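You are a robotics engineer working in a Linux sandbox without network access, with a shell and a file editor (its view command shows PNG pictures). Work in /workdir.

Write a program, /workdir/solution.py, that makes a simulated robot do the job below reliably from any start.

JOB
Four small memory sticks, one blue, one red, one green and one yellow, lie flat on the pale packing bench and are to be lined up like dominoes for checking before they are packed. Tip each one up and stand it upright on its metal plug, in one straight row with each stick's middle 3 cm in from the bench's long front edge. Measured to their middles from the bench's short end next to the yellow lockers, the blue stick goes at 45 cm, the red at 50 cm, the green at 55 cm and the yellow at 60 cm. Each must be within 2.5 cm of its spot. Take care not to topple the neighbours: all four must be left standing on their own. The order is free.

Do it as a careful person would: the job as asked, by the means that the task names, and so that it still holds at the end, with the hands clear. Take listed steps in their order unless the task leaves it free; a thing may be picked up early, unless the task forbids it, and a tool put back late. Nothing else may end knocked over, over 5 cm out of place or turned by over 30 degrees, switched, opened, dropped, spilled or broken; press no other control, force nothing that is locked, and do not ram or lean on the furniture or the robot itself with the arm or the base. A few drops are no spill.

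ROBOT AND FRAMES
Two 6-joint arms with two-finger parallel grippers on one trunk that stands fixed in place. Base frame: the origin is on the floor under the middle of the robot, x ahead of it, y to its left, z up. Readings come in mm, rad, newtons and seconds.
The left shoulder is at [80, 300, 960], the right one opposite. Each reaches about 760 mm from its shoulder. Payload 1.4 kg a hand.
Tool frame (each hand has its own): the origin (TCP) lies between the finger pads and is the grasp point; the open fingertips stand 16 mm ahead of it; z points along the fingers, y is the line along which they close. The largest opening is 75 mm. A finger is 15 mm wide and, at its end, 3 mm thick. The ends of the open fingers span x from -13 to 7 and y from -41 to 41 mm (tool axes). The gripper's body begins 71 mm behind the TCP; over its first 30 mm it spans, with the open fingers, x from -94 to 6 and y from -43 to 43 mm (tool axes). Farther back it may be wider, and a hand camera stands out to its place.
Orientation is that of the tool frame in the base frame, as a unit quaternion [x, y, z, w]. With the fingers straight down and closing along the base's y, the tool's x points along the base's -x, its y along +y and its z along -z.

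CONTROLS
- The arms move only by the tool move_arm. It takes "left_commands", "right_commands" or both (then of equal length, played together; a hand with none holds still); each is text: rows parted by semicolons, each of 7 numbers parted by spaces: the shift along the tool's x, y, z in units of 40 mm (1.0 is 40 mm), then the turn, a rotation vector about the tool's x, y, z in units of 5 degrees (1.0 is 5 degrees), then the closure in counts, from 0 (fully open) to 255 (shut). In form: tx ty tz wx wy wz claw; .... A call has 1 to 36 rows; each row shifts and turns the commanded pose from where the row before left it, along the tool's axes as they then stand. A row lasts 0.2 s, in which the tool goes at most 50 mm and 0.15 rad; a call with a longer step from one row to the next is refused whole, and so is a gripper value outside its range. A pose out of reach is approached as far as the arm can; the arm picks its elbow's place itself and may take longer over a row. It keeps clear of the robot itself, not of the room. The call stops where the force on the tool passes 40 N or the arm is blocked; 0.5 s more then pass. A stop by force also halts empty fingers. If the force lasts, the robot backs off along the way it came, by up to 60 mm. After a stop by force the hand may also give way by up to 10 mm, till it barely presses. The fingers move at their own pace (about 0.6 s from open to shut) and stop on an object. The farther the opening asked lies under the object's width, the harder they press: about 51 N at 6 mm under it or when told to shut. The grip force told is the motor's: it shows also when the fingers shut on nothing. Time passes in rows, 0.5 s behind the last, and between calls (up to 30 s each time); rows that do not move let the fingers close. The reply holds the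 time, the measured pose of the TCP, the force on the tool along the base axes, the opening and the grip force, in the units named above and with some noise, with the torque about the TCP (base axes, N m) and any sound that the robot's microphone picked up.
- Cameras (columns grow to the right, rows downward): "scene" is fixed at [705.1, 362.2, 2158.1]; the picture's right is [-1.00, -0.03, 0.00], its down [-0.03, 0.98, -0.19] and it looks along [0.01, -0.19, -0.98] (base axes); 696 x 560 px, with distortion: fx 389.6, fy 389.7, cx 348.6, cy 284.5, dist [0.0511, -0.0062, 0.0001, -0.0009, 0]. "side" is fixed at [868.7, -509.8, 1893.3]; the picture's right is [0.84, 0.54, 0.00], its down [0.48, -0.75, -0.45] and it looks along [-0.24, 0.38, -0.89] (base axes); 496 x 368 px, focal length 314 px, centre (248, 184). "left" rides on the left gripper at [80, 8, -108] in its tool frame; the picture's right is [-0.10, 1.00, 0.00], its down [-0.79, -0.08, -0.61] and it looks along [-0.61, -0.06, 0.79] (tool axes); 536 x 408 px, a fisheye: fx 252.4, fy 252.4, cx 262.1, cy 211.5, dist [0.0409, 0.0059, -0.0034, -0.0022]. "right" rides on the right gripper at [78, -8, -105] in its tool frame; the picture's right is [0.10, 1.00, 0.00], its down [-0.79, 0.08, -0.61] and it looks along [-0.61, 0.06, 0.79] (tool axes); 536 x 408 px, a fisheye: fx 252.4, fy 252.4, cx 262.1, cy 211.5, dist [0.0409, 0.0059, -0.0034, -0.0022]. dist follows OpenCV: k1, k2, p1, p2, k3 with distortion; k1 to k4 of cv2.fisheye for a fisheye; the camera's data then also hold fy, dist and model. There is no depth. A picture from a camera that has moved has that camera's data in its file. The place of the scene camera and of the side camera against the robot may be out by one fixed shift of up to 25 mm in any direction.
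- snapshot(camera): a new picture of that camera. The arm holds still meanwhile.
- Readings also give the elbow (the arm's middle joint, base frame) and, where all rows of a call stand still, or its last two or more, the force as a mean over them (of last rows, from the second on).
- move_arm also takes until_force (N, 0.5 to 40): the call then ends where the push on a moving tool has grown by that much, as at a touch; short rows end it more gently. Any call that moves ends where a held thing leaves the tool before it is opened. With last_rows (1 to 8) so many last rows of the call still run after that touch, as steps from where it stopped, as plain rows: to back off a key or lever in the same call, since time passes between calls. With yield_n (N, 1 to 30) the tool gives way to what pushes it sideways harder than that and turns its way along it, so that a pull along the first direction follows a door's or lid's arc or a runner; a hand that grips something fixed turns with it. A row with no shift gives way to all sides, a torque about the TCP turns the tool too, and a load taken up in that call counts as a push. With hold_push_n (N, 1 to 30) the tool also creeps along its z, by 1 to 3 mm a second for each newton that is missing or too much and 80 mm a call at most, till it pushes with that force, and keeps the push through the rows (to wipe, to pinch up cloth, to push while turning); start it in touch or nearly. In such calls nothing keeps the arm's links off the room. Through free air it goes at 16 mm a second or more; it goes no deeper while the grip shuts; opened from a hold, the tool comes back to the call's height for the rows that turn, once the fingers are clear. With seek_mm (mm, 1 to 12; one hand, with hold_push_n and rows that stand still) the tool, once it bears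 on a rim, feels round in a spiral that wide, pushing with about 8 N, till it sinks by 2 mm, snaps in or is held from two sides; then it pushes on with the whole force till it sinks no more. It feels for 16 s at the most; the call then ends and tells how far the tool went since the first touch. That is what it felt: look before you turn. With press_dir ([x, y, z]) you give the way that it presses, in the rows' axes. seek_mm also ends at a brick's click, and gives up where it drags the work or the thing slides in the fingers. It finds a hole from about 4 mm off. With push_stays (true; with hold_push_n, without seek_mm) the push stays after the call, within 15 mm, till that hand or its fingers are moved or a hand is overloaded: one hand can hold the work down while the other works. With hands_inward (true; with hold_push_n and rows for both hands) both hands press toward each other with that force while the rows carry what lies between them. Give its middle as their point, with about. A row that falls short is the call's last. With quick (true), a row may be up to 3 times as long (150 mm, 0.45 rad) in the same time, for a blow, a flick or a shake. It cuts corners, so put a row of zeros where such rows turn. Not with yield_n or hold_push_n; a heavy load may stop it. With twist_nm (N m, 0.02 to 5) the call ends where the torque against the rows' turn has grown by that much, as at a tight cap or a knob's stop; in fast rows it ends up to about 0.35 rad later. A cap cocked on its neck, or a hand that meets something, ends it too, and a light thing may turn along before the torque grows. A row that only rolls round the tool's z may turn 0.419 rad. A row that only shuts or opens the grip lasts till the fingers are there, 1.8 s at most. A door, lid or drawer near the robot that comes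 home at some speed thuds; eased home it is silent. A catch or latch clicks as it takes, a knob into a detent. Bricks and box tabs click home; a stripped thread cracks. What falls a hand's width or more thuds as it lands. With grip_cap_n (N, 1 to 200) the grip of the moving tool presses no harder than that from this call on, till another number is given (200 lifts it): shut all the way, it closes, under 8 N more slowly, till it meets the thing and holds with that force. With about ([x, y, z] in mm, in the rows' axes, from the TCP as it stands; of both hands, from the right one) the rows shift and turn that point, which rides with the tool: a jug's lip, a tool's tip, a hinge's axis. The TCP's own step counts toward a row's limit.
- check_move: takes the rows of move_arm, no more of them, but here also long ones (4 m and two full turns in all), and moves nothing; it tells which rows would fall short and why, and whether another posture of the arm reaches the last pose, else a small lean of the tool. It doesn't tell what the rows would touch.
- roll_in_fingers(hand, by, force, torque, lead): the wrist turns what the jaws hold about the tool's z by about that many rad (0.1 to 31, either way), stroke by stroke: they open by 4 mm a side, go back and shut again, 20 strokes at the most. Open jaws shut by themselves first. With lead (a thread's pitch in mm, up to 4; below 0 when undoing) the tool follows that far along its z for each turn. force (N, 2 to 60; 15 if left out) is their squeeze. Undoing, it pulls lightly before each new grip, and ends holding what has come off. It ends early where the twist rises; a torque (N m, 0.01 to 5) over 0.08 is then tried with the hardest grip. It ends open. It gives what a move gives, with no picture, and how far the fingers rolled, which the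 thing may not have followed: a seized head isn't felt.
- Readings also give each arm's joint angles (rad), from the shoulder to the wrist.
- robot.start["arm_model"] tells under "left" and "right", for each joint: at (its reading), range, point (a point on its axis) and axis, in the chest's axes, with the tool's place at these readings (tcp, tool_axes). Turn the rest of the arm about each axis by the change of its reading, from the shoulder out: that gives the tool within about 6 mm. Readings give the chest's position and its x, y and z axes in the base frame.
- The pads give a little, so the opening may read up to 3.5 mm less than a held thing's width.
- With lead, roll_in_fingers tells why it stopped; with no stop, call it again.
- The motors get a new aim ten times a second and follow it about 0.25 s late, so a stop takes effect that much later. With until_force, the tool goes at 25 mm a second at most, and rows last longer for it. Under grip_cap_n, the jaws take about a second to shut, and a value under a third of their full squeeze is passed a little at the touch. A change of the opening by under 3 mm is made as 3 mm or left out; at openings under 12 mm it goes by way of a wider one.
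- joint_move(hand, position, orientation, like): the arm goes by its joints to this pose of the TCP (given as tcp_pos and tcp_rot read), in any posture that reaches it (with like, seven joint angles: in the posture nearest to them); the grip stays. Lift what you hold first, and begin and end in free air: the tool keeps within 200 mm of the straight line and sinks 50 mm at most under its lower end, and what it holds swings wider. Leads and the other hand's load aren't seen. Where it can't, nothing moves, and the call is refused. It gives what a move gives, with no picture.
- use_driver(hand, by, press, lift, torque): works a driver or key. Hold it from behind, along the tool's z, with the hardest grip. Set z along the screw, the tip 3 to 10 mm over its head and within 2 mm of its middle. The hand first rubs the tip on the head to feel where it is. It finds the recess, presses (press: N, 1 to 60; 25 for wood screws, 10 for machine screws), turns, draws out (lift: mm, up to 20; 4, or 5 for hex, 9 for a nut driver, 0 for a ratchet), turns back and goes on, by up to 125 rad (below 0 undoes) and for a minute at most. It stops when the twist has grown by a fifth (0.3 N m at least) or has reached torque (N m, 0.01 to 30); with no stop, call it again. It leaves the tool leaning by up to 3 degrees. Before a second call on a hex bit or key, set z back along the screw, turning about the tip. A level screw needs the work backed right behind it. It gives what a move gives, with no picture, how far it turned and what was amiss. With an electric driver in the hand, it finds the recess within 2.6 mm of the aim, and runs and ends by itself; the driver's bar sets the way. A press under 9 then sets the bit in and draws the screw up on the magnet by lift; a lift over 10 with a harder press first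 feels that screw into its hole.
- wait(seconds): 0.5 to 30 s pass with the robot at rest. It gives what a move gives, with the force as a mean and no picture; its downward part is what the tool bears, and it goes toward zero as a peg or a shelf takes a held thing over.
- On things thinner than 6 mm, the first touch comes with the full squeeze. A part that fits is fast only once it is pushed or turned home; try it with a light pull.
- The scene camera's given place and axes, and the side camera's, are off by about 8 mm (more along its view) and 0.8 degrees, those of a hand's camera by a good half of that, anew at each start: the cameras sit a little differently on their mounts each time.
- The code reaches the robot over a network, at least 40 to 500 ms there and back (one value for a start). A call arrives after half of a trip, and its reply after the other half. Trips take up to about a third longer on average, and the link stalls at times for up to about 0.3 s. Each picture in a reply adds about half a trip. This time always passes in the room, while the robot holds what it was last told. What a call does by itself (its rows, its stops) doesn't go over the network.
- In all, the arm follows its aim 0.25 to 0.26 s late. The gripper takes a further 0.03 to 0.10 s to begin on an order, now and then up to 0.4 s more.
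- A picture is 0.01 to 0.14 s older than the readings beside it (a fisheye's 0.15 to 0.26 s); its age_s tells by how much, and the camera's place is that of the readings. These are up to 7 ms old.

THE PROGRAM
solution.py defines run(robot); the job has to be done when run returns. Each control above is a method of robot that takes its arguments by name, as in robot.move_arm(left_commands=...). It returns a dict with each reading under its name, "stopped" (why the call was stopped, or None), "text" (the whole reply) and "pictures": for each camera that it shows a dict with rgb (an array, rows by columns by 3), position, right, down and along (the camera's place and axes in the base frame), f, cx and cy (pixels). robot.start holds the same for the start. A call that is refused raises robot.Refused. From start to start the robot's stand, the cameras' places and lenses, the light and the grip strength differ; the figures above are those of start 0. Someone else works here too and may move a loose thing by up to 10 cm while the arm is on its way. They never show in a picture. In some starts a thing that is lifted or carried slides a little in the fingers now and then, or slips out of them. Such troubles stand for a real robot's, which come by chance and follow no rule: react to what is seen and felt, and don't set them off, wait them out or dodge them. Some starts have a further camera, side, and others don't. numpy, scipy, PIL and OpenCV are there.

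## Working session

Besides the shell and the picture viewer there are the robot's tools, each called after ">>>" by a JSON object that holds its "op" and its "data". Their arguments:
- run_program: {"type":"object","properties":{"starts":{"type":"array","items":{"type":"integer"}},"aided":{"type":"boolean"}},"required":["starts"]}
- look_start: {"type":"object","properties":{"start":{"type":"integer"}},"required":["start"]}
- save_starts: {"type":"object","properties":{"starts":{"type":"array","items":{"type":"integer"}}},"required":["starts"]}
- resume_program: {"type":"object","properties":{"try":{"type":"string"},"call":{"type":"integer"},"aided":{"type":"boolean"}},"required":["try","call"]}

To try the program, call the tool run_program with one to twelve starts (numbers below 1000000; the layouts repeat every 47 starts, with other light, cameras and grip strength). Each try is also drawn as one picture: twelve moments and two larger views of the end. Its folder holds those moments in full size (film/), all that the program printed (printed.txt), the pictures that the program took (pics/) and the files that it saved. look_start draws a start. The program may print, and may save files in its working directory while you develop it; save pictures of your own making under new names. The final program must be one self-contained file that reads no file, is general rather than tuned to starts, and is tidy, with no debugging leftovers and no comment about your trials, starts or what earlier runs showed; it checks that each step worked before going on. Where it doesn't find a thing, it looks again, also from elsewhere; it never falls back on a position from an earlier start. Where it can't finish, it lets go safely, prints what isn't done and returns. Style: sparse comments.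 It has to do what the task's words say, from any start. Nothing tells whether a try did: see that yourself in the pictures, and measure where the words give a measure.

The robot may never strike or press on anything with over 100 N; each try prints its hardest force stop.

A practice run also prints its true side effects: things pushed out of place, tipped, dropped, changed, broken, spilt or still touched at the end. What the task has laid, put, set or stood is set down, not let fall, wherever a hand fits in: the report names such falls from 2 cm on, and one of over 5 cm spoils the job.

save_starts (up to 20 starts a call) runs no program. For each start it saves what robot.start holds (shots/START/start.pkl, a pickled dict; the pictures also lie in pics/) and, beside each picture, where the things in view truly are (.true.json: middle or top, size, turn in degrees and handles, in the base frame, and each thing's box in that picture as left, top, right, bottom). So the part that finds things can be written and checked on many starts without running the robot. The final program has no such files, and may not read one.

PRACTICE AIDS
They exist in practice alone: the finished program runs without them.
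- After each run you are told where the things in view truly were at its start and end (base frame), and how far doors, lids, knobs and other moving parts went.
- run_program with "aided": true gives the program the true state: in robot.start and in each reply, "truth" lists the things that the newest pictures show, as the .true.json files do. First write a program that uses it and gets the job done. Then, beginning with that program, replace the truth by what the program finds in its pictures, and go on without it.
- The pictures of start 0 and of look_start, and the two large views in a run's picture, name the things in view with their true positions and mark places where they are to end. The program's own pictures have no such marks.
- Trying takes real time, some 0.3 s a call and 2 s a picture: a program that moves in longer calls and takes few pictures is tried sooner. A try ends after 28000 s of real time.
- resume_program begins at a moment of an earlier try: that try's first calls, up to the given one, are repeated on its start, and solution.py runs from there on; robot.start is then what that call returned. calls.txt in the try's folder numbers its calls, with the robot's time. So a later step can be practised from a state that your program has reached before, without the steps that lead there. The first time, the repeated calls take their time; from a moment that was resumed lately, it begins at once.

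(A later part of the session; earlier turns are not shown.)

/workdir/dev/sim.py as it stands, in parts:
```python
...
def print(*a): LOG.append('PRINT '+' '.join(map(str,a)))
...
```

```bash
cd /workdir/runs; cat 019_start104/notes.txt | cut -c1-220 | head -150
```

```text
1    right go [ 396.4 -301.1 1069.4] miss [-0.7  0.5 -0.1] [ 0.1  0.1 -0.1] tries -1
2    left go [ 397.2  302.5 1071. ] miss [-2.2 -0.4  0.4] [-0.   0.5  0.1] tries -1
3    right go [ 424.4 -241.3 1066.7] miss [-2.  -0.2 -2.7] [-0.   0.7  0.1] tries -1
5   yellow rests 2 [ 584.8 -104.     8.3] yaw 200.0
5   green rests 2 [ 588.6 -151.4    6.2] yaw 200.3
5   red rests 2 [ 593.6 -200.     3.1] yaw 200.0
5   blue rests 2 [ 594.9 -249.9    2.3] yaw 199.8
5   yellow rests 2 [ 52.2 247.8   8.3] yaw 200.0
5   green rests 2 [ 56.1 200.4   6.2] yaw 200.3
5   red rests 2 [ 61.1 151.8   3.1] yaw 200.0
5   blue rests 2 [ 62.4 101.9   2.3] yaw 199.8
6    right go [ 28.4 168.3  92.9] miss [-1.6 -1.8 -2. ] [-0.   0.3 -0.2] tries -1
7   look right rims [True, True] moved [-2.   0.1  0.1]
7   yellow rests 2 [ 58.9 250.9   4.8] yaw 200.0
7   green rests 2 [ 58.5 200.9   5.4] yaw 199.9
7   red rests 2 [ 59.9 151.6   4.4] yaw 200.0
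7   blue rests 2 [ 60.  101.7   4.4] yaw 199.9
8    right go [-18.3  78.7 109. ] miss [ 1.7 -1.2 -1. ] [-0.2 -0.1 -0.2] tries -1
8   travel left way 0 needed 15
9    left go [  1.2 559.4 159.6] miss [ 1.2 -0.6 -0.4] [-0.  -0.   0.1] tries -1
11   look left rims [True, False] moved [14.6  0.4  7.2]
11   travel left way 0 needed 15
12    left go [ 10.4 350.8 129.2] miss [ 0.5  0.7 -0.8] [ 0.1  0.1 -0.1] tries -1
13   look left rims [True, True] moved [ 1.5  0.6 -2. ]
13   yellow rests 2 [ 57.4 252.9   6.2] yaw 200.4
13   green rests 2 [ 60.3 198.7   3.2] yaw 200.3
13   red rests 2 [ 59.7 149.7   4. ] yaw 201.4
13   blue rests 2 [61.2 95.9  2.4] yaw 200.8
13   travel left way 0 needed 15
14    left go [ 30.6 519.8  69.1] miss [ 0.6 -0.2 -0.9] [-0.2 -0.3  0. ] tries -1
15    moving [-0.5  0.5  0.1]
17   look left rims [True, False] moved [ 3.2 -1.4  1.9]
17 == yellow ['yellow', 'green', 'red', 'blue']
17   travel right way 0 needed 15
18    right go [ 11.8 232.6  62.5] miss [-0.  -0.6 -1.4] [ 0.  -0.1 -0.3] tries -1
19   look right rims [True, True] moved [-0.5  0.   0.3]
19   yellow rests 2 [ 59.7 253.2   4.8] yaw 200.0
19   grasp off [-27.2   0.1 -41.3]
22    right go [ 36.5 242.1  34.5] miss [-0.2 -0.1 -0.9] [0.  0.2 0.1] tries 2
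23   look right rims [True, True] moved [-0.7  0.5 -0.4]
24    right go [ 21.7 237.3  59. ] miss [ 0.9 -0.4 -0.7] [-0.1  0.1 -0. ] tries -1
24 == yellow ['yellow', 'green', 'red', 'blue']
24   travel right way 0 needed 15
25    right go [ 21.3 230.8 110.1] miss [1.3 0.9 0.1] [ 0.1 -0.2  0.3] tries -1
26    moving [ 0.1  0.4 -0.6]
28   look right rims [True, True] moved [ 0.1 -0.1  0. ]
28   yellow rests 2 [151.9 237.2   5.8] yaw 202.2
28   green rests 2 [ 58.4 202.4   5.4] yaw 199.9
28   red rests 2 [ 59.4 152.3   4.4] yaw 199.8
28   blue rests 2 [ 58.  103.2   5.4] yaw 199.8
28 == yellow ['yellow', 'green', 'red', 'blue']
28   travel right way 0 needed 15
29    right go [ 97.5 214.2  49.8] miss [-0.5 -1.  -1. ] [-0.3  0.2 -0. ] tries -1
30    moving [-0.6  0.5  0.5]
32    moving [-0.6  0.5  0.5]
34   look right rims [True, True] moved [-0.6  0.3 -0.1]
34   yellow rests 2 [156.7 238.2   4.1] yaw 201.7
34   grasp off [-38.    1.2 -32.3]
35    right go [133.6 229.1  31.6] miss [ 1.1 -0.1  0.3] [-0.2  0.1  0.1] tries 0
36   look right rims [False, True] moved [-0.  -0.1  0.1]
36   yellow rests 2 [155.6 241.4   4.4] yaw 201.6
36   grasp off [ -4.   -3.4 -15.8]
37    right go [135.7 233.6  15.8] miss [-0.3 -0.1 -0.1] [-0.2 -0.1  0.1] tries 0
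38   look right rims [False, False] moved [0. 0. 0.]
38   grasp off [-0.3  0.2  0.1]
39   width 17.0 held [-5.7 -0.  23.5]
40    right go [136.8 233.8  32.9] miss [-0.5 -0.8 -4.9] [-0.1  0.3 -0. ] tries -1
40 == yellow ['yellow', 'green', 'red', 'blue']
40   meeting [ 60 330  38] [-0.7 -0.7 -0.3] ease 12.4
40   travel right way 0 needed 15
41    right go [ 44.7 313.3  40.3] miss [ 0.2  1.  -2.7] [-0.1  0.4 -0.1] tries 0
42   look right rims [True, False] moved [-0.8 -0.8 -0.5]
42   travel left way 0 needed 8
43    left go [ 65.7 395.2  57.7] miss [2.4 0.9 3.8] [ 0.2 -1.   0.4] tries -1
44   look left rims [True, False] moved [ 1.7 -0.4  0.7]
44   yellow near: (array([ 8. ,  4.6, -5.1]), array([-0.1, -1.5, -0.1]), 68, 0.97) [0.97, 0.97, 0.97, 0.97, 0.97]
44   grasp off [10.8  9.3 55.7]
48    left go [ 62.6 362.8  33.4] miss [-0.8  0.7 -4.8] [0.1 1.  0. ] tries 2
49   look left rims [True, False] moved [1.2 0.  0.9]
49   yellow near: (array([ 1.4, -2.8,  2.1]), array([-1.7,  0.4, -0. ]), 84, 0.85) [0.85, 0.83]
49   grasp off [ 2.4 -6.2 18.8]
50    left go [ 63.4 342.9  36.3] miss [0.2 0.7 1.4] [-0.1  0.3 -0.2] tries 0
51   look left rims [True, False] moved [0.3 0.  0.1]
51   yellow near: (array([ 1.1,  7.5, -0.5]), array([ 1.2,  0.2, -0.1]), 100, 0.93) [0.93, 0.93]
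51   grasp off [-3.3  1.8  7.3]
54    left go [ 68.  336.8  31. ] miss [ 0.2  0.2 -2. ] [-0.   0.3 -0.1] tries 2
55   look left rims [True, False] moved [-0.3 -0.  -0.2]
55   yellow near: (array([-0.7, -2. ,  1.3]), array([-0.9,  0. ,  0.2]), 102, 0.93) [0.88, 0.93]
55   grasp off [ 0.4 -3.3 -2.7]
57    left go [ 67.4 338.2  34.3] miss [ 0.6  0.1 -0.4] [-0.1 -0.1 -0.1] tries 1
58    moving [-0.9 -0.8  0.2]
60   look left rims [True, False] moved [-0.2 -0.  -0.1]
60   yellow near: (array([-0.4,  0.9,  0. ]), array([0. , 0. , 0.2]), 101, 0.92) [0.92, 0.92]
60   grasp off [-0.3 -0.2  0.1]
61   width 8.1 held [11.4  0.  15.3]
63    right go [ 12.1 275.8  65.2] miss [1.2 0.6 0.6] [-0.  -0.3 -0.1] tries -1
63 == yellow ['yellow', 'green', 'red', 'blue']
64   look left rims [True, False] moved [-0.1 -0.  -0.1]
64   yellow near: (array([0.2, 0.3, 0.6]), array([0.9, 0.3, 0.2]), 76, 0.78) [0.78, 0.78]
64   held [-18.8  -4.5  -0. ] width 8.1
64   travel right way 0 needed 15
65    right go [-41.  200.9 104.2] miss [-1.   1.  -0.8] [0.2 0.1 0.3] tries -1
65   travel left way 3 needed 14
66    left go [ 41.1 601.6  68.5] miss [0.5 1.7 1.8] [-0.2 -0.1  0.4] tries -1
67    moving [ 1.8 -0.   0.4]
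69   look left rims [True, False] moved [ 0.7 -0.1  0.5]
69   yellow near: (array([0.1, 1. , 0.5]), array([-0. , -0.4, -0.1]), 93, 0.96) [0.96, 0.96]
69   held [-19.   -5.5   0. ] width 8.1
70    left go [ 24.6 599.9  57.9] miss [ 0.1 -0.1 -1. ] [-0.1  0.4 -0. ] tries 0
71    moving [ 0.9  0.3 -0.4]
73   look left rims [True, False] moved [-0.1  0.   0. ]
73   yellow near: (array([-0.1, -0.4,  0.2]), array([ 0. , -0.3, -0. ]), 94, 0.97) [0.97, 0.97]
73   held [-18.9  -5.   -0. ] width 8.1
73   travel right way 0 needed 15
74    right go [-59.8 485.1 104.1] miss [ 0.2  0.  -0.9] [-0.2  0.2 -0. ] tries -1
75   look right rims [True, False] moved [-1.5 -0.2  0. ]
75   yellow near: (array([-8.2, -4.4, -2.2]), array([ 0.1, -0. , -0.5]), 50, 0.96) [0.94, 0.94, 0.94, 0.94, 0.96, 0.96]
75   tilt [-0.2  0.8  0. ] at [ 28.5 600.2   6.5]
76    left go [ 23.5 600.3  55.4] miss [-0.1  0.1  0.1] [-0.1 -0.2 -0.1] tries -1
76    down [ 28.5 600.2  36.5] behind 0.1 [ 0.2 -0.1  0.9]
77    left go [ 23.2 600.9  52.9] miss [-0.3  0.7 -0.4] [ 0.1 -0.   0.1] tries -1
77    down [ 28.2 600.9  34. ] behind -0.4 [-2.   0.3  2.4]
78    left go [ 23.2 600.4  52. ] miss [-0.3  0.2  0.7] [-0.1  0.   0.1] tries -1
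78    down [ 28.2 600.4  33.1] behind 0.7 [ 0.4 -0.3  2.2]
79    left go [ 23.2 601.   50. ] miss [-0.4  0.8  0.7] [ 0.  -0.   0.2] tries -1
79    down [ 28.2 601.   31.1] behind 0.7 [ 0.1 -0.5  1.8]
80    left go [ 23.4 600.   48.6] miss [-0.2 -0.2  1.3] [-0.2  0.  -0.2] tries -1
80    down [ 28.3 599.9  29.7] behind 1.3 [-0.7  0.7  1. ]
81    left go [ 23.7 600.2  46.8] miss [0.1 0.  1.5] [-0.  0. -0.] tries -1
81    down [ 28.6 600.2  27.9] behind 1.5 [ 0.6 -0.2  2.8]
82    left go [ 25.2 599.7  46.4] miss [ 1.5 -0.5  3.2] [-0.1 -0.4 -0.1] tries -1
82    down [ 30.2 599.6  27.5] behind 3.1 [-0.8  0.2  3.7]
83    left go [ 26.3 600.2  46.2] miss [2.5 0.  5.2] [-0.2 -0.9  0. ] tries -1
83    down [ 31.5 600.1  27.4] behind 4.9 [0.6 0.  3.7]
84    left go [ 27.  599.3  46.9] miss [ 0.6 -0.9  1.7] [-0.1 -0.4 -0.2] tries -1
85   look left rims [True, False] moved [-0.2  0.  -0.4]
85   yellow near: (array([-0.1, -0.3, -0.1]), array([ 0. , -0.4, -0. ]), 95, 0.97) [0.97, 0.97]
85   held [-18.7  -4.9   0. ] width 8.1
86   look right rims [True, False] moved [ 0.1 -0.  -0. ]
86   yellow near: (array([-9. , -3. , -2.6]), array([ 0.1, -0. ,  0.6]), 49, 0.92) [0.92, 0.92, 0.92, 0.92, 0.92, 0.92]
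86   tilt [-0.4 -1.  -0.1] at [ 32.  599.   -4.2]
88    left go [-18.2 599.4  86.4] miss [ 1.2 -0.5  2.2] [ 0.1 -0.3 -0.3] tries -1
89   look left rims [True, False] moved [ 0.  -0.   0.1]
89   yellow near: (array([2.6, 0.2, 0.4]), array([ 0.7,  0.1, -0. ]), 103, 1.0) [1.0, 1.0]
89   yellow stands [ 31.5 599.   -1.2]
89   travel right way 0 needed 15
90    right go [ 20.4 199.6  98.4] miss [ 0.5 -0.4 -1.6] [-0.1  0.   0. ] tries -1
90   travel left way 0 needed 15
91    left go [-30.6 450.3 116.2] miss [-0.5  0.3 -3.8] [-0.3  0.4  0. ] tries -1
91 == green ['green', 'red', 'blue']
```

```bash
cd /workdir/runs; cat 019_start104/notes.txt | cut -c1-200 | sed -n 150,290p; cd ../dev; python t35.py 019_start104 left 100 170 | cut -c1-200
```

```text
91 == green ['green', 'red', 'blue']
91   travel right way 0 needed 15
92    right go [ 16.  185.4  64.4] miss [ 0.3 -0.1  2.6] [ 0.2 -0.3 -0.1] tries -1
93    moving [ 0.6 -0.4 -0.6]
95    moving [ 0.4 -0.4 -0.5]
97   look right rims [True, True] moved [-0.   0.1  0. ]
97   green rests 2 [ 59.9 202.1   3.6] yaw 199.7
97   grasp off [-26.4  -0.1 -45.1]
98    right go [ 39.9 194.7  33. ] miss [-0.6 -0.  -0.4] [ 0.2 -0.1  0.2] tries 0
99   look right rims [True, True] moved [ 0.  -0.1  0. ]
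99   green rests 2 [ 59.4 205.    3.4] yaw 200.0
99   grasp off [ -5.3  -3.1 -16.6]
100    right go [ 43.6 198.9  16.8] miss [-0.3 -0.5  0.3] [-0.1  0.  -0. ] tries 0
101    moving [0.2 0.9 0.5]
103    moving [0.3 0.4 0.6]
105   look right rims [True, True] moved [ 0. -0.  0.]
105   green rests 2 [ 59.3 205.5   3.4] yaw 200.1
105   grasp off [-0.4 -0.4 -0.2]
106   width 17.0 held [-7.4  0.  20.3]
107    right go [ 44.7 198.7  36.6] miss [ 1.  -0.3 -2.1] [-0.   0.1  0. ] tries -1
107 == green ['green', 'red', 'blue']
107   meeting [ 60 290  38] [-0.7 -0.7 -0.3] ease 12.4
107   travel right way 0 needed 15
109    right go [ 49.3 274.7  47.7] miss [2.1 0.2 1.7] [ 0.2 -0.5 -0.1] tries 1
110   look right rims [True, False] moved [ 0.3 -0.  -0. ]
110   travel left way 0 needed 15
111    left go [ 67.6 353.4  61.5] miss [1.2 0.3 1.7] [-0.2 -0.7  0.2] tries -1
112   look left rims [True, True] moved [-0.2 -0.2  0.3]
112   green near: (array([-0.7,  1. , -2.4]), array([ 0.3, -0.5,  0. ]), 60, 0.71) [0.71, 0.7, 0.71, 0.71, 0.71]
112   grasp off [ 0.7  4.6 50.5]
113    left go [ 70.8 325.7  50.4] miss [-0.6  0.3  1.6] [-0.1 -0.2  0.1] tries 0
114   look left rims [True, True] moved [-0.1  0.  -0.1]
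114   green near: (array([5.8, 7.3, 1.7]), array([-0.6, -0.1, -0.1]), 61, 0.66) [0.66, 0.65]
114   grasp off [ 1.3  0.1 26.2]
118    left go [ 72.7 301.4  35.4] miss [ 0.2  0.7 -7.6] [0.3 1.1 0.1] tries 2
119   look left rims [True, False] moved [-0.1 -0.1 -0.2]
119   green near: (array([-4.9,  7. ,  2.9]), array([ 0.2,  1. , -0.2]), 64, 0.77) [0.45, 0.77]
119   grasp off [ -9.2 -10.8   0.4]
120 STOPPED stopped in row 3 (left hand): the force on the tool passed its limit at 40 N (the readings are from after the stop); the commanded pose is now the measured one
120 TROUBLE the left arm was held up (stopped in row 3 (left hand): the force on the tool passed its limit at 40 N (the readings are from after the stop); the commanded pose is now the measured one)
120 == green ['green', 'red', 'blue']
123    left go [ 63.5 348.   58.2] miss [ 2.1 -0.1 11.8] [-0.3 -1.5  0.3] tries -1
123 == green ['green', 'red', 'blue']
123   meeting [ 60 330  38] [-0.7 -0.7 -0.3] ease 12.4
123   travel left way 0 needed 15
124    left go [-31.5 505.3 125.7] miss [-1.8  0.8  5.9] [-0.2 -1.2  0.1] tries -1
124   travel right way 0 needed 15
128    right go [ 44.5 314.1  40.3] miss [-2.7 -0.5 -5.7] [-0.4  1.   0.1] tries 2
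129   look right rims [True, False] moved [ 0. -0.  0.]
129   travel left way 0 needed 15
130    left go [ 64.1 393.   65.6] miss [ 2.6  0.2 14.7] [-0.1 -2.4  0.4] tries -1
131   look left rims [True, True] moved [ 0.1 -0.   0.2]
131   green near: (array([ 2.1,  1.9, -3.4]), array([-0.1, -0.5, -0. ]), 71, 0.87) [0.87, 0.87, 0.87, 0.87, 0.87]
131   grasp off [ 7.  17.4 55.2]
134    left go [ 63.6 364.6  38.2] miss [-0.7  0.9 -0.6] [-0.1 -0.4  0.2] tries 2
135   look left rims [True, False] moved [0.1 0.  0. ]
135   green near: (array([1.2, 0.5, 1.6]), array([-0.7, -0.3, -0. ]), 68, 0.69) [0.69, 0.68]
135   grasp off [ 0.4 -2.2 21.5]
139    left go [ 67.9 344.6  44.1] miss [2.  1.3 9.5] [-0.2 -1.3 -0. ] tries 2
140   look left rims [True, True] moved [ 0.1 -0.   0.1]
140   green near: (array([ 3.2,  8.8, -0.3]), array([ 0.7,  0. , -0.1]), 94, 0.89) [0.89, 0.89]
140   grasp off [ 0.2  9.1 12.4]
144    left go [ 71.3 335.7  41.9] miss [1.1 0.5 9.9] [-0.2 -1.3 -0. ] tries 2
145   look left rims [True, True] moved [ 0.  0. -0.]
145   green near: (array([-2.1,  0.4,  0.7]), array([ 0.5,  0.1, -0.1]), 105, 0.92) [0.92, 0.91]
145   grasp off [0.6 8.5 1.8]
149    left go [ 73.  336.5  43.6] miss [ 1.1  0.3 10.4] [-0.2 -1.2 -0.1] tries 2
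150   look left rims [True, True] moved [-0.1  0.  -0.1]
150   green near: (array([-1.6,  0.8, -0. ]), array([ 0.3,  0.4, -0. ]), 86, 0.9) [0.9, 0.9]
150   grasp off [0.8 9.6 2.3]
151   width 8.1 held [12.6  0.  17.4]
153    right go [ 19.3 277.1  68.5] miss [-3.  -1.3 -9.5] [-0.7  1.4 -0.2] tries -1
153 == green ['green', 'red', 'blue']
154   look left rims [True, False] moved [-0.  0. -0.]
154   green near: (array([-0. , -2.1,  0.8]), array([-0.3,  0.4,  0. ]), 71, 0.66) [0.66, 0.66]
154   held [-20.8  -3.2  -0. ] width 8.1
154   travel right way 0 needed 15
155    right go [-41.  197.7 100.9] miss [-1.1 -2.3 -4.1] [-0.4  1.4 -0.4] tries -1
155   travel left way 3 needed 12
156    left go [ 42.9 550.7  78. ] miss [0.7 0.8 9.6] [ 0.  -1.6 -0.2] tries -1
157   look left rims [True, False] moved [ 0.1 -0.1  0. ]
157   green near: (array([-0.1,  0.4,  0.3]), array([ 0.3, -0.3,  0. ]), 99, 0.95) [0.95, 0.95]
157   held [-20.7  -3.6  -0. ] width 8.1
161    left go [ 26.2 550.4  65.4] miss [-0.6  0.5  5.1] [-0.4 -1.4 -0.2] tries 2
162    moving [-0.2  0.1  0.7]
164    moving [-0.   0.3  0.7]
166   look left rims [True, False] moved [ 0. -0.  0.]
166   green near: (array([0.3, 0.8, 0.1]), array([-0.1, -0.4,  0. ]), 99, 0.96) [0.96, 0.96]
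166   held [-21.   -4.4   0. ] width 8.1
166   travel right way 0 needed 15
167    right go [-62.1 433.7  97.7] miss [-2.2 -1.3 -7.3] [-0.4  1.5 -0.2] tries -1
168   look right rims [True, False] moved [-0.3 -0.3 -0.1]
168   green near: (array([-6.2, -2.5, -2. ]), array([ 0. ,  0.1, -1. ]), 52, 0.93) [0.93, 0.93, 0.93, 0.93, 0.93, 0.93]
168   tilt [-0.5 -0.3 -0.2] at [ 31.2 550.   12.8]
169    left go [ 25.1 551.6  60.9] miss [-1.2  1.4 -2.7] [ 0.  -0.1  0.2] tries -1
169    down [ 30.  551.5  40.1] behind -2.7 [ 6.6 -2.7  1.1]
170    left go [ 25.3 550.2  61.2] miss [-1.   0.  -0.4] [ 0.1 -0.3  0.1] tries -1
170    down [ 30.3 550.1  40.3] behind -0.4 [ 2.  -0.2 -0.2]
171    left go [ 27.  551.1  60.8] miss [0.5 0.9 1.4] [-0.2 -0.8  0.1] tries -1
171    down [ 32.2 550.8  40. ] behind 1.2 [ 3.  -1.   1.6]
172    left go [ 27.2 550.3  60.4] miss [0.6 0.1 3. ] [-0.1 -0.9  0.1] tries -1
172    down [ 32.3 550.1  39.6] behind 2.8 [-1.6  1.2 -1.1]
173    left go [ 27.4 549.9  59.9] miss [ 0.8 -0.3  4.5] [-0.3 -0.9 -0.3] tries -1
173    down [ 32.5 549.5  39.1] behind 4.3 [-4.1  1.2 -0.6]
174    left go [ 25.8 549.8  55.5] miss [-0.7 -0.4  2.1] [-0.2 -0.9 -0.2] tries -1
174    down [ 31.  549.5  34.7] behind 1.9 [-2.2  0.5  0.2]
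175    left go [ 26.5 551.4  55.5] miss [-0.   1.2  4.1] [-0.2 -0.9  0.1] tries -1
175    down [ 31.7 551.1  34.7] behind 3.9 [-0.6  0.  -0.7]
176    left go [ 26.8 550.   56.1] miss [ 0.1 -0.2  6.7] [-0.2 -1.2 -0.1] tries -1
176    down [ 32.  549.7  35.3] behind 6.5 [0.3 0.2 0.6]
177    left go [ 27.1 550.6  54.4] miss [ 0.2  0.7 -0.6] [-0.1 -0.6  0.2] tries -1
178   look left rims [True, False] moved [-0.  0.  0.]
178   green near: (array([ 0. , -0.6,  0.8]), array([-0. , -0.3,  0.1]), 99, 0.94) [0.94, 0.94]
178   held [-20.9  -4.1  -0. ] width 8.1
179   look right rims [True, False] moved [-0.1 -0.1 -0. ]
179   green near: (array([-5.3, -2. , -0.8]), array([ 0. ,  0.1, -0.7]), 51, 0.93) [0.93, 0.93, 0.93, 0.93, 0.93, 0.93]
179   tilt [-0.8 -1.4 -0.1] at [ 31.9 550.3   1.7]
181    left go [-19.8 552.6  97.9] miss [1.2 1.6 8.5] [-0.  -1.9 -0.2] tries -1
182   look left rims [True, False] moved [-0.1  0.  -0. ]
182   green near: (array([ 0.3, -0.5,  2.2]), array([ 1. , -0.2,  0.2]), 102, 1.0) [1.0, 1.0]
182   green stands [ 31.4 548.2  -0.2]
182   travel right way 0 needed 15
183    right go [ 17.8 199.4  93.8] miss [-2.2 -0.6 -6.1] [-0.3  1.1 -0.2] tries -1
183   travel left way 0 needed 15
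184    left go [-32.5 449.9 124.3] miss [-2.8 -0.1  4.5] [-0.2 -1.3 -0.2] tries -1
184 == red ['red', 'blue']
184   travel right way 0 needed 15
185    right go [ 19.2 136.3  53.5] miss [-1.5 -0.8 -5.1] [-0.3  1.2 -0.2] tries -1
186    moving [ 1.4 -0.4 -0.1]
188    moving [ 0.7 -0.1 -0.6]
190   look right rims [True, True] moved [0.  0.2 0. ]
190   red rests 2 [ 61.3 152.9   2.9] yaw 199.9
190   grasp off [-28.7   0.1 -36.4]
194    right go [ 43.8 146.2  27. ] miss [-1.8  0.  -3.2] [-0.2  0.7  0.1] tries 2
195   look right rims [True, True] moved [ 0.  -0.2 -0. ]
195   red rests 2 [ 59.8 154.7   3.3] yaw 199.9
195   grasp off [ -1.5  -2.6 -10.7]
199    right go [ 41.1 147.2  16.4] miss [-3.2 -1.9  0. ] [-0.5  0.6 -0.1] tries 2
200   look right rims [True, True] moved [ 0.  -0.1  0. ]
200   red rests 2 [ 60.1 156.    2.8] yaw 200.1
200   grasp off [-4.3 -1.9 -0.4]
102 wait 0 meas [ 493.9   89.3 1045.2] aim-meas [ 0.4 -1.8 -0.4] joints aim-meas [  3.3   8.3 -12.6  11.2  -0.9  -6.2] moved [ 0.3  0.1 -0.1 -0.   0.2  0.1]
104 wait 0 meas [ 493.9   89.2 1045.3] aim-meas [ 0.4 -1.7 -0.5] joints aim-meas [  3.1   8.2 -12.1  10.8  -1.1  -6.3] moved [ 0.3  0.1 -0.5  0.4  0.2  0.1]
111 move 21 meas [588.7  -1.3 986.9] aim-meas [-0.3  0.4 -4.6] joints aim-meas [ -1.2  14.6 -12.1  12.9  -7.    0.4] moved [-152.7  962.3 -988.4   54.2 -925.6  939.7]
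113 move 5 meas [592.  -28.7 976. ] aim-meas [ 0.9 -2.8 -5.7] joints aim-meas [  4.4  22.  -25.2  11.    5.2  -0.7] moved [ 43.3  79.6 -88.2 -48.4  25.9  74. ]
115 move 5 meas [595.5 -53.9 981.6] aim-meas [ -1.8  -2.3 -17.3] joints aim-meas [  5.2  30.  -13.   33.1   9.3   2.2] moved [  39.2   89.5 -180.2   31.6   32.    37.7]
116 move 3 meas [595.9 -53.9 966.3] aim-meas [-1.3 -1.1 -2.7] joints aim-meas [ 2.7 -3.  11.6  1.7  3.4 -1.5] moved [  0.4  33.6 -24.5  31.8   6.5  -1.7]
117 move 3 meas [595.7 -54.1 972.5] aim-meas [-2.8 -0.7  2.7] joints aim-meas [  2.1 -17.2  24.3  -5.9  -5.1  -2.1] moved [ 0.2 -7.9 -3.1 -1.  -2.3  2.4]
118 move 3 meas [594.5 -53.3 961.7] aim-meas [-1.1 -1.3 13. ] joints aim-meas [  2.6 -26.1   9.7  -9.4  -0.5  -6. ] moved [-0.7  8.9 14.6  4.9 -0.8  0.7]
120 move 3 meas [584.9 -54.2 954.4] aim-meas [0. 0. 0.] joints aim-meas [   1.1   86.6 -264.4  110.    63.7  -30.1] moved [  2.7  -1.1  39.  -11.7 -44.2  16.9]
121 wait 0 meas [586.5 -54.1 958.8] aim-meas [-1.6 -0.1 -4.4] joints aim-meas [   2.    80.7 -237.9   99.5   62.8  -28.1] moved [ -0.9   5.9 -26.5  10.5   0.9  -2. ]
122 move 2 meas [586.5 -54.1 958.8] aim-meas [-1.6 -0.1 -4.4] joints aim-meas [  0.9  -6.1  26.8 -10.8  -0.9   2.1] moved [ 0. -0.  0. -0.  0.  0.]
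123 move 7 meas [584.9  -6.  983. ] aim-meas [-3.3  1.8 -7.1] joints aim-meas [ -2.1  -0.   22.8   5.6 -10.2  -6.4] moved [ -77.9 -158.8  198.7   27.2  -56.6 -104. ]
124 move 22 meas [ 494.4  146.  1053. ] aim-meas [ 0.1 -1.1 -3.4] joints aim-meas [ 2.9 10.1 -5.9  8.6  1.5 -3.4] moved [   83.5 -1066.   1046.3    18.7  1136.3  -850. ]
130 move 21 meas [585.5  39.  989.9] aim-meas [ -2.7  -1.4 -17.8] joints aim-meas [  2.2  33.1   4.2   3.5 -14.4   6. ] moved [ -160.5   945.9  -867.9   -33.2 -1154.4   744.2]
132 move 7 meas [587.2  10.  975.1] aim-meas [ -1.1  -2.7 -17.2] joints aim-meas [ 5.1 32.1 -5.8 12.4  4.2  3.6] moved [  48.8   50.2   -8.4 -116.5   26.4   96.8]
133 move 3 meas [586.8  10.5 971.7] aim-meas [ -2.6  -1.7 -15.4] joints aim-meas [ 3.5 26.2  1.6  9.2 -4.5  1. ] moved [-0.7  5.7 -2.2 11.1  0.1 -1.2]
134 move 3 meas [585.   10.6 962.8] aim-meas [-1.5 -2.  -7.7] joints aim-meas [  3.7  24.5 -23.4  29.6  -5.2  -0.1] moved [  0.5   1.9  29.  -20.2   0.4   2.6]
136 move 4 meas [591.5  -4.1 975.2] aim-meas [ -4.8  -8.9 -21.7] joints aim-meas [17.2 35.5 -1.  14.6 10.3  6.3] moved [ 22.5  26.4 -80.6  -8.8  23.9  47.3]
137 move 3 meas [587.9  -9.1 970.1] aim-meas [ -2.6  -3.4 -20.5] joints aim-meas [ 7.4 28.9  8.1  9.1  9.5  5.1] moved [9.8 6.8 1.6 7.7 0.8 0.2]
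138 move 3 meas [587.1  -9.2 969.7] aim-meas [ -1.6  -3.4 -19.5] joints aim-meas [ 6.8 27.8 10.5 -4.1 10.   8.7] moved [ 0.6  1.3 -4.6 13.3 -0.5 -3.7]
139 move 3 meas [589.1  -9.4 969.1] aim-meas [ -2.9  -3.  -18.8] joints aim-meas [  6.4  18.6  28.8 -17.3   6.6  13.1] moved [ -0.2   9.2 -16.5   5.1   3.4  -3.5]
141 move 3 meas [592.1 -18.9 969.6] aim-meas [ -0.9  -2.2 -17.9] joints aim-meas [  3.9  36.5 -11.4  12.8   1.3  12.5] moved [ 14.2  25.  -34.2 -35.8   6.5  19. ]
142 move 3 meas [592.1 -18.8 970.1] aim-meas [ -2.   -0.3 -18.2] joints aim-meas [ 0.7 29.1  7.1  0.6 -6.9 10.2] moved [ -0.4   7.6 -18.9  20.6  -2.6   2.4]
143 move 3 meas [592.3 -18.1 966.8] aim-meas [ -2.3  -1.  -18.3] joints aim-meas [ 2.3 25.6 13.3 -3.5 -1.9 11.4] moved [-1.2  3.6  4.6 -3.8 -0.6 -1.3]
144 move 3 meas [592.3 -18.3 967.1] aim-meas [ -2.7  -1.5 -18.8] joints aim-meas [ 3.3 24.7 16.  -4.3 -1.   9. ] moved [ 0.3  0.9 -2.8  2.4  0.1  2.4]
146 move 3 meas [594.6 -16.8 969.7] aim-meas [ -2.6  -0.6 -16.7] joints aim-meas [ 1.5 29.5 -1.9 12.9 -9.   1.9] moved [ -3.9   6.3 -15.9  -3.9  -5.5   1.9]
147 move 3 meas [592.7 -17.6 963.8] aim-meas [ -2.6  -1.5 -14.9] joints aim-meas [ 3.1 21.7 10.3 -3.5 -4.6  8.2] moved [ 2.3  7.8 -1.1 16.5 -0.7 -8.9]
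148 move 3 meas [593.9 -17.5 965.3] aim-meas [ -2.2  -0.7 -15.7] joints aim-meas [ 1.5 26.4  2.3  5.9 -6.5  7.2] moved [ -0.6  -4.5   7.5 -17.2   3.    5.1]
149 move 3 meas [594.  -17.5 968.7] aim-meas [ -2.7  -1.1 -15.6] joints aim-meas [  2.4  18.3  21.3 -13.3  -5.7  12.8] moved [ -0.3   7.9 -29.9  27.1  -5.5  -5.4]
151 move 2 meas [594.9 -17.2 959.9] aim-meas [-3.6 -1.4 -6.8] joints aim-meas [  2.9  10.8   4.4   4.6 -12.1   6.9] moved [ -0.6   7.5  16.9 -17.9   6.4   5.9]
156 move 29 meas [ 569.8  192.2 1005.7] aim-meas [ -1.5  -1.6 -17.9] joints aim-meas [ 4.9 31.8 -0.6 14.2  4.7  4.3] moved [ -13.7 -860.8  915.7   17.3 1298.1 -736.5]
158 move 5 meas [553.1 192.6 994.2] aim-meas [-0.9 -2.3 -3.7] joints aim-meas [  4.3  11.6 -13.6  22.3   0.9  11.2] moved [ 10.5 -51.9 111.  -54.9  10.9   7.5]
159 move 3 meas [553.2 192.4 992.6] aim-meas [  0.6  -3.1 -10.6] joints aim-meas [  2.2  32.8 -26.5  33.   -9.2   6.1] moved [-1.   2.1  2.7 -3.5 -2.7  5.1]
160 move 3 meas [553.3 192.  993. ] aim-meas [  0.5  -2.6 -11. ] joints aim-meas [  1.9  33.2 -26.5  34.2  -8.    3.2] moved [ 1.3 -0.3  0.  -1.2  2.2  2.2]
161 move 3 meas [553.1 191.7 992.7] aim-meas [  0.7  -2.2 -10.7] joints aim-meas [  2.8  33.6 -27.4  34.1  -2.3   2.2] moved [-2.1 -0.4  0.9  0.1 -9.1 -1.8]
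163 wait 0 meas [553.2 191.3 992.9] aim-meas [  0.6  -1.8 -10.9] joints aim-meas [  1.9  33.  -25.8  33.1  -3.    1.6] moved [ 0.9  0.6 -1.6  1.1  0.7  0.5]
165 wait 0 meas [553.3 191.5 992.8] aim-meas [  0.5  -2.  -10.8] joints aim-meas [  2.5  32.8 -25.9  33.5  -2.6   1.9] moved [-0.6  0.2  0.1 -0.4 -0.5 -0.3]
169 move 3 meas [552.1 192.9 988.1] aim-meas [ 0.4 -1.7 -3.3] joints aim-meas [  2.3  12.5 -12.3  13.8  -2.6  -0.1] moved [ -1.5  -2.4  23.3 -22.4   1.7  -0.3]
170 move 3 meas [552.3 191.5 988.4] aim-meas [ 1.2 -1.9 -5.2] joints aim-meas [  0.4  18.9 -16.6  16.4  -7.7   0.7] moved [ 3.3  0.5  0.  -3.   2.2 -0.4]
```

```bash
cd /workdir/runs; head -50 019_start52/notes.txt | cut -c1-200
```

```text
1    right go [ 395.6 -301.4 1070.3] miss [-0.9 -0.7  0.9] [-0.2 -0.1 -0.2] tries -1
2    left go [ 397.1  299.4 1070.9] miss [-0.2 -0.   0.9] [-0.4 -0.   0. ] tries -1
3    right go [ 424.9 -241.6 1067.5] miss [-0.7 -0.2 -2.8] [-0.2  0.4 -0.2] tries -1
5   yellow rests 2 [ 538.5 -103.7    6.5] yaw 199.7
5   green rests 2 [ 539.5 -152.1    5.8] yaw 200.1
5   red rests 2 [ 542.5 -200.7    3.5] yaw 199.9
5   blue rests 2 [ 542.4 -250.2    3.7] yaw 200.1
5   yellow rests 2 [ 55.6 248.1   6.5] yaw 199.7
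5   green rests 2 [ 56.6 199.7   5.8] yaw 200.1
5   red rests 2 [ 59.5 151.1   3.5] yaw 199.9
5   blue rests 2 [ 59.4 101.6   3.7] yaw 200.1
6    right go [ 28.1 169.2  93.1] miss [-1.9 -0.8 -1.8] [ 0.1  0.2 -0.2] tries -1
7   look right rims [True, True] moved [-2.6  0.1  0.1]
7   yellow rests 2 [ 59.3 251.2   4.8] yaw 199.8
7   green rests 2 [ 59.4 201.5   5. ] yaw 200.0
7   red rests 2 [ 60.3 151.9   4.3] yaw 199.9
7   blue rests 2 [ 59.8 102.1   4.6] yaw 199.9
8    right go [-20.8  78.8 109.8] miss [-0.8 -1.2 -0.3] [-0.1 -0.1  0.1] tries -1
8   travel left way 0 needed 15
9    left go [ -1.5 561.  157.6] miss [-1.5  1.  -2.4] [-0.1  0.6 -0.1] tries -1
11   look left rims [True, False] moved [0.1 0.  0.1]
11   travel left way 0 needed 15
12    left go [ 11.1 350.4 129.8] miss [ 1.1  0.5 -0.2] [-0.1 -0.1  0.1] tries -1
13   look left rims [True, False] moved [-18.4 -20.1   3.1]
13   yellow rests 2 [ 60.3 268.8   5.3] yaw 200.6
13   green rests 2 [ 60.8 218.1   5.1] yaw 200.3
13   red rests 2 [ 61.5 166.5   4.2] yaw 200.1
13   blue rests 2 [ 62.1 114.3   3.9] yaw 199.1
13   travel left way 0 needed 15
14    left go [ 29.1 520.1  69.3] miss [-0.9  0.1 -0.7] [-0.2  0.1 -0.3] tries -1
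15   look left rims [True, False] moved [ 4.6 -6.4  2.7]
15 == yellow ['yellow', 'green', 'red', 'blue']
15   travel right way 0 needed 15
16    right go [ 14.4 232.6  60.3] miss [-0.6 -1.  -1.7] [-0.1  0.1 -0. ] tries -1
17   look right rims [True, True] moved [-0.8  0.1  0.1]
17   yellow rests 2 [ 60.8 253.5   4.4] yaw 199.9
17   grasp off [-28.3   0.2 -40.9]
18    right go [ 39.8 242.1  32.9] miss [-0.2 -0.4 -0.7] [-0.3  0.3 -0.3] tries 0
19   look right rims [True, True] moved [-0.5  0.4 -0.4]
19   yellow rests 2 [ 60.3 252.1   4.8] yaw 199.9
19   grasp off [ -6.5  -1.6 -14.6]
20    right go [ 43.8 246.6  17.7] miss [-0.9  0.1 -0.2] [-0.2  0.3 -0. ] tries 0
21   look right rims [True, True] moved [0.1 0.  0.1]
21   yellow rests 2 [ 59.  252.8   4.8] yaw 200.0
21   grasp off [ 0.3 -0.6  0.2]
22   width 17.1 held [-7.   0.  19.6]
23    right go [ 45.1 247.9  38.7] miss [ 0.3  0.1 -0.9] [-0.   0.1  0. ] tries -1
23 == yellow ['yellow', 'green', 'red', 'blue']
23   meeting [ 60 290  38] [-0.7 -0.7 -0.3] ease 12.4
23   travel right way 0 needed 15
```

```bash
cd /workdir; cat > solution.py <<'EOF'
import numpy as np
def run(robot):
    r = robot.wait(seconds=0.5)
    out = open("probe.txt", "w", buffering=1)
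    def show(tag, r):
        print(tag, r["time_s"], r["left_tcp_pos"], r["left_tcp_rot"], r["right_tcp_pos"], r["right_tcp_rot"], r["left_gripper_width"], r["right_gripper_width"], r["right_grip_force"], file=out)
    show("start", r)
    try:
        c = robot.check_move(left_commands="0 0 0 0 0 0 150")
        print(c["text"], file=out)
        print({k: v for k, v in c.items() if k != "text"}, file=out)
    except robot.Refused as e:
        print("refused", e, file=out)
    for hand in ("left", "right"):
        for k in range(2):
            try:
                r = robot.joint_move(hand=hand, position=list(r[hand + "_tcp_pos"]), orientation=list(r[hand + "_tcp_rot"]), like=list(r[hand + "_joint angles"]))
                print(r["text"][:300], file=out)
                show("joint " + hand, r)
                print(r[hand + "_joint angles"], file=out)
                r = robot.wait(seconds=1.0); show("wait", r)
            except robot.Refused as e:
                print("refused", e, file=out)
    for d in (-1, 1, -1, 1):
        r = robot.move_arm(left_commands=f"0 0 {d*0.25} 0 0 0 150;0 0 {d*0.25} 0 0 0 150;0 0 0 0 0 0 150"); show("move", r)
EOF
grep -n "" runs/019_start104/calls.txt | sed -n 118,126p | cut -c1-200
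```

```text
118:118 182.9 s move_arm
119:119 183.2 s snapshot
120:120 185.2 s move_arm
121:121 187.0 s wait
122:122 188.2 s move_arm
123:123 190.4 s move_arm
124:124 196.0 s move_arm
125:125 197.4 s move_arm
126:126 198.8 s move_arm
```

>>> {"op": "resume_program", "data": {"try": "019_start104", "call": 123}}

```text
start 104: the program ran to its end; ended at 209 s after 14 calls; force stops 1, the hardest at 40 N; side effects: printer7 stick is still touched; picture: runs/020_start104/film.png
truly, at the start (base frame, mm): yellow memory stick middle [584.0, -101.0, 914.0], turned 110.0 degrees; packing bench top top [830.0, 250.0, 910.0], turned 90.0 degrees; green memory stick middle [584.0, -151.0, 914.0], turned 110.0 degrees; red memory stick middle [584.0, -201.0, 914.0], turned 110.0 degrees; blue memory stick middle [584.0, -251.0, 914.0], turned 110.0 degrees; marker pen middle [650.0, 500.0, 919.0], turned 90.0 degrees
truly, at the end (base frame, mm): yellow memory stick middle [560.0, 244.0, 936.0], turned 180.0 degrees; packing bench top top [830.0, 250.0, 910.0], turned 90.0 degrees; green memory stick middle [582.0, -70.0, 941.0], turned 137.0 degrees; red memory stick middle [584.0, -201.0, 914.0], turned 110.0 degrees; blue memory stick middle [584.0, -251.0, 914.0], turned 110.0 degrees; tape dispenser middle [950.0, 180.0, 946.0], turned -110.0 degrees
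```

```bash
cd /workdir; ls runs/020_start104; cat runs/020_start104/probe.txt | cut -c1-420
```

```text
calls.txt
film
film.png
printed.txt
probe.txt
solution.py
start 191.7 [583.9, -5.6, 979.0] [0.041, 0.783, -0.614, 0.087] [577.2, -77.6, 947.8] [-0.362, 0.846, 0.203, 0.336] 31.8 17.0 53.0
every row is in reach
{'stopped': None, 'every row is in reach': '', 'pictures': {}}
time_s: 193.0
left_tcp_pos: [583.0, -6.1, 978.2]
left_tcp_rot: [0.04, 0.784, -0.614, 0.085]
left_force: [-7.1, 2.7, -0.9]
left_wrist_torque: [-0.01, -0.06, -0.03]
left_gripper_width: 31.8
left_grip_force: 0.2
left_joint angles: [0.253, 1.124, 0.0, 0.714, 0.354, 0.41, 0.803]
left_elbow: [309.9, 234.9
joint left 193.0 [583.0, -6.1, 978.2] [0.04, 0.784, -0.614, 0.085] [577.2, -77.6, 947.9] [-0.362, 0.846, 0.203, 0.336] 31.8 17.0 52.7
[0.253, 1.124, 0.0, 0.714, 0.354, 0.41, 0.803]
wait 194.8 [583.0, -6.2, 978.4] [0.04, 0.784, -0.614, 0.085] [577.3, -77.6, 948.0] [-0.362, 0.845, 0.203, 0.336] 31.8 17.0 52.6
time_s: 195.8
left_tcp_pos: [583.0, -6.4, 976.5]
left_tcp_rot: [0.04, 0.784, -0.614, 0.084]
left_force: [6.3, -0.9, 0.5]
left_wrist_torque: [0.01, 0.03, 0.0]
left_gripper_width: 31.8
left_grip_force: 0.1
left_joint angles: [0.255, 1.127, 0.0, 0.712, 0.353, 0.41, 0.803]
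left_elbow: [309.9, 234.9, 107
joint left 195.8 [583.0, -6.4, 976.5] [0.04, 0.784, -0.614, 0.084] [577.3, -77.6, 948.1] [-0.362, 0.846, 0.202, 0.337] 31.8 17.0 53.5
[0.255, 1.127, 0.0, 0.712, 0.353, 0.41, 0.803]
wait 197.6 [582.9, -6.4, 976.4] [0.04, 0.784, -0.614, 0.084] [577.4, -77.5, 948.2] [-0.362, 0.846, 0.202, 0.337] 31.8 17.0 53.0
time_s: 198.7
left_tcp_pos: [582.9, -6.4, 976.4]
left_tcp_rot: [0.04, 0.784, -0.614, 0.084]
left_force: [4.8, -0.7, 0.1]
left_wrist_torque: [0.02, 0.02, 0.02]
left_gripper_width: 31.8
left_grip_force: 0.1
left_joint angles: [0.255, 1.127, 0.0, 0.714, 0.353, 0.41, 0.803]
left_elbow: [309.9, 234.9, 10
joint right 198.7 [582.9, -6.4, 976.4] [0.04, 0.784, -0.614, 0.084] [577.4, -77.3, 948.2] [-0.362, 0.845, 0.203, 0.336] 31.8 17.0 53.3
[0.302, 0.71, 0.0, 1.134, 0.6, 1.121, -0.342]
wait 200.4 [582.9, -6.4, 976.4] [0.04, 0.784, -0.614, 0.084] [577.4, -77.3, 948.2] [-0.362, 0.845, 0.203, 0.336] 31.8 17.0 52.7
time_s: 201.5
left_tcp_pos: [582.9, -6.3, 976.3]
left_tcp_rot: [0.04, 0.784, -0.614, 0.084]
left_force: [4.6, -0.7, 0.0]
left_wrist_torque: [0.01, 0.03, 0.0]
left_gripper_width: 31.8
left_grip_force: 0.0
left_joint angles: [0.255, 1.127, 0.0, 0.714, 0.353, 0.41, 0.803]
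left_elbow: [309.9, 234.9, 107
joint right 201.5 [582.9, -6.3, 976.3] [0.04, 0.784, -0.614, 0.084] [577.4, -77.3, 948.2] [-0.362, 0.845, 0.203, 0.336] 31.8 17.0 52.7
[0.302, 0.71, 0.0, 1.134, 0.6, 1.121, -0.342]
wait 203.3 [582.9, -6.3, 976.3] [0.04, 0.784, -0.614, 0.084] [577.4, -77.3, 948.2] [-0.362, 0.845, 0.203, 0.336] 31.8 17.0 52.6
move 204.7 [582.4, 10.4, 970.8] [0.032, 0.787, -0.611, 0.081] [577.4, -77.2, 948.2] [-0.362, 0.845, 0.203, 0.336] 31.8 17.0 52.9
move 206.1 [582.3, -4.3, 987.9] [0.045, 0.781, -0.616, 0.091] [577.4, -77.3, 948.2] [-0.362, 0.845, 0.203, 0.336] 31.8 17.0 53.1
move 207.5 [583.6, 11.8, 975.0] [0.035, 0.786, -0.611, 0.084] [577.4, -77.2, 948.2] [-0.362, 0.845, 0.203, 0.336] 31.8 17.0 52.9
move 208.9 [582.2, -4.7, 987.8] [0.045, 0.781, -0.616, 0.091] [577.4, -77.3, 948.2] [-0.362, 0.845, 0.203, 0.336] 31.8 17.0 53.2
```

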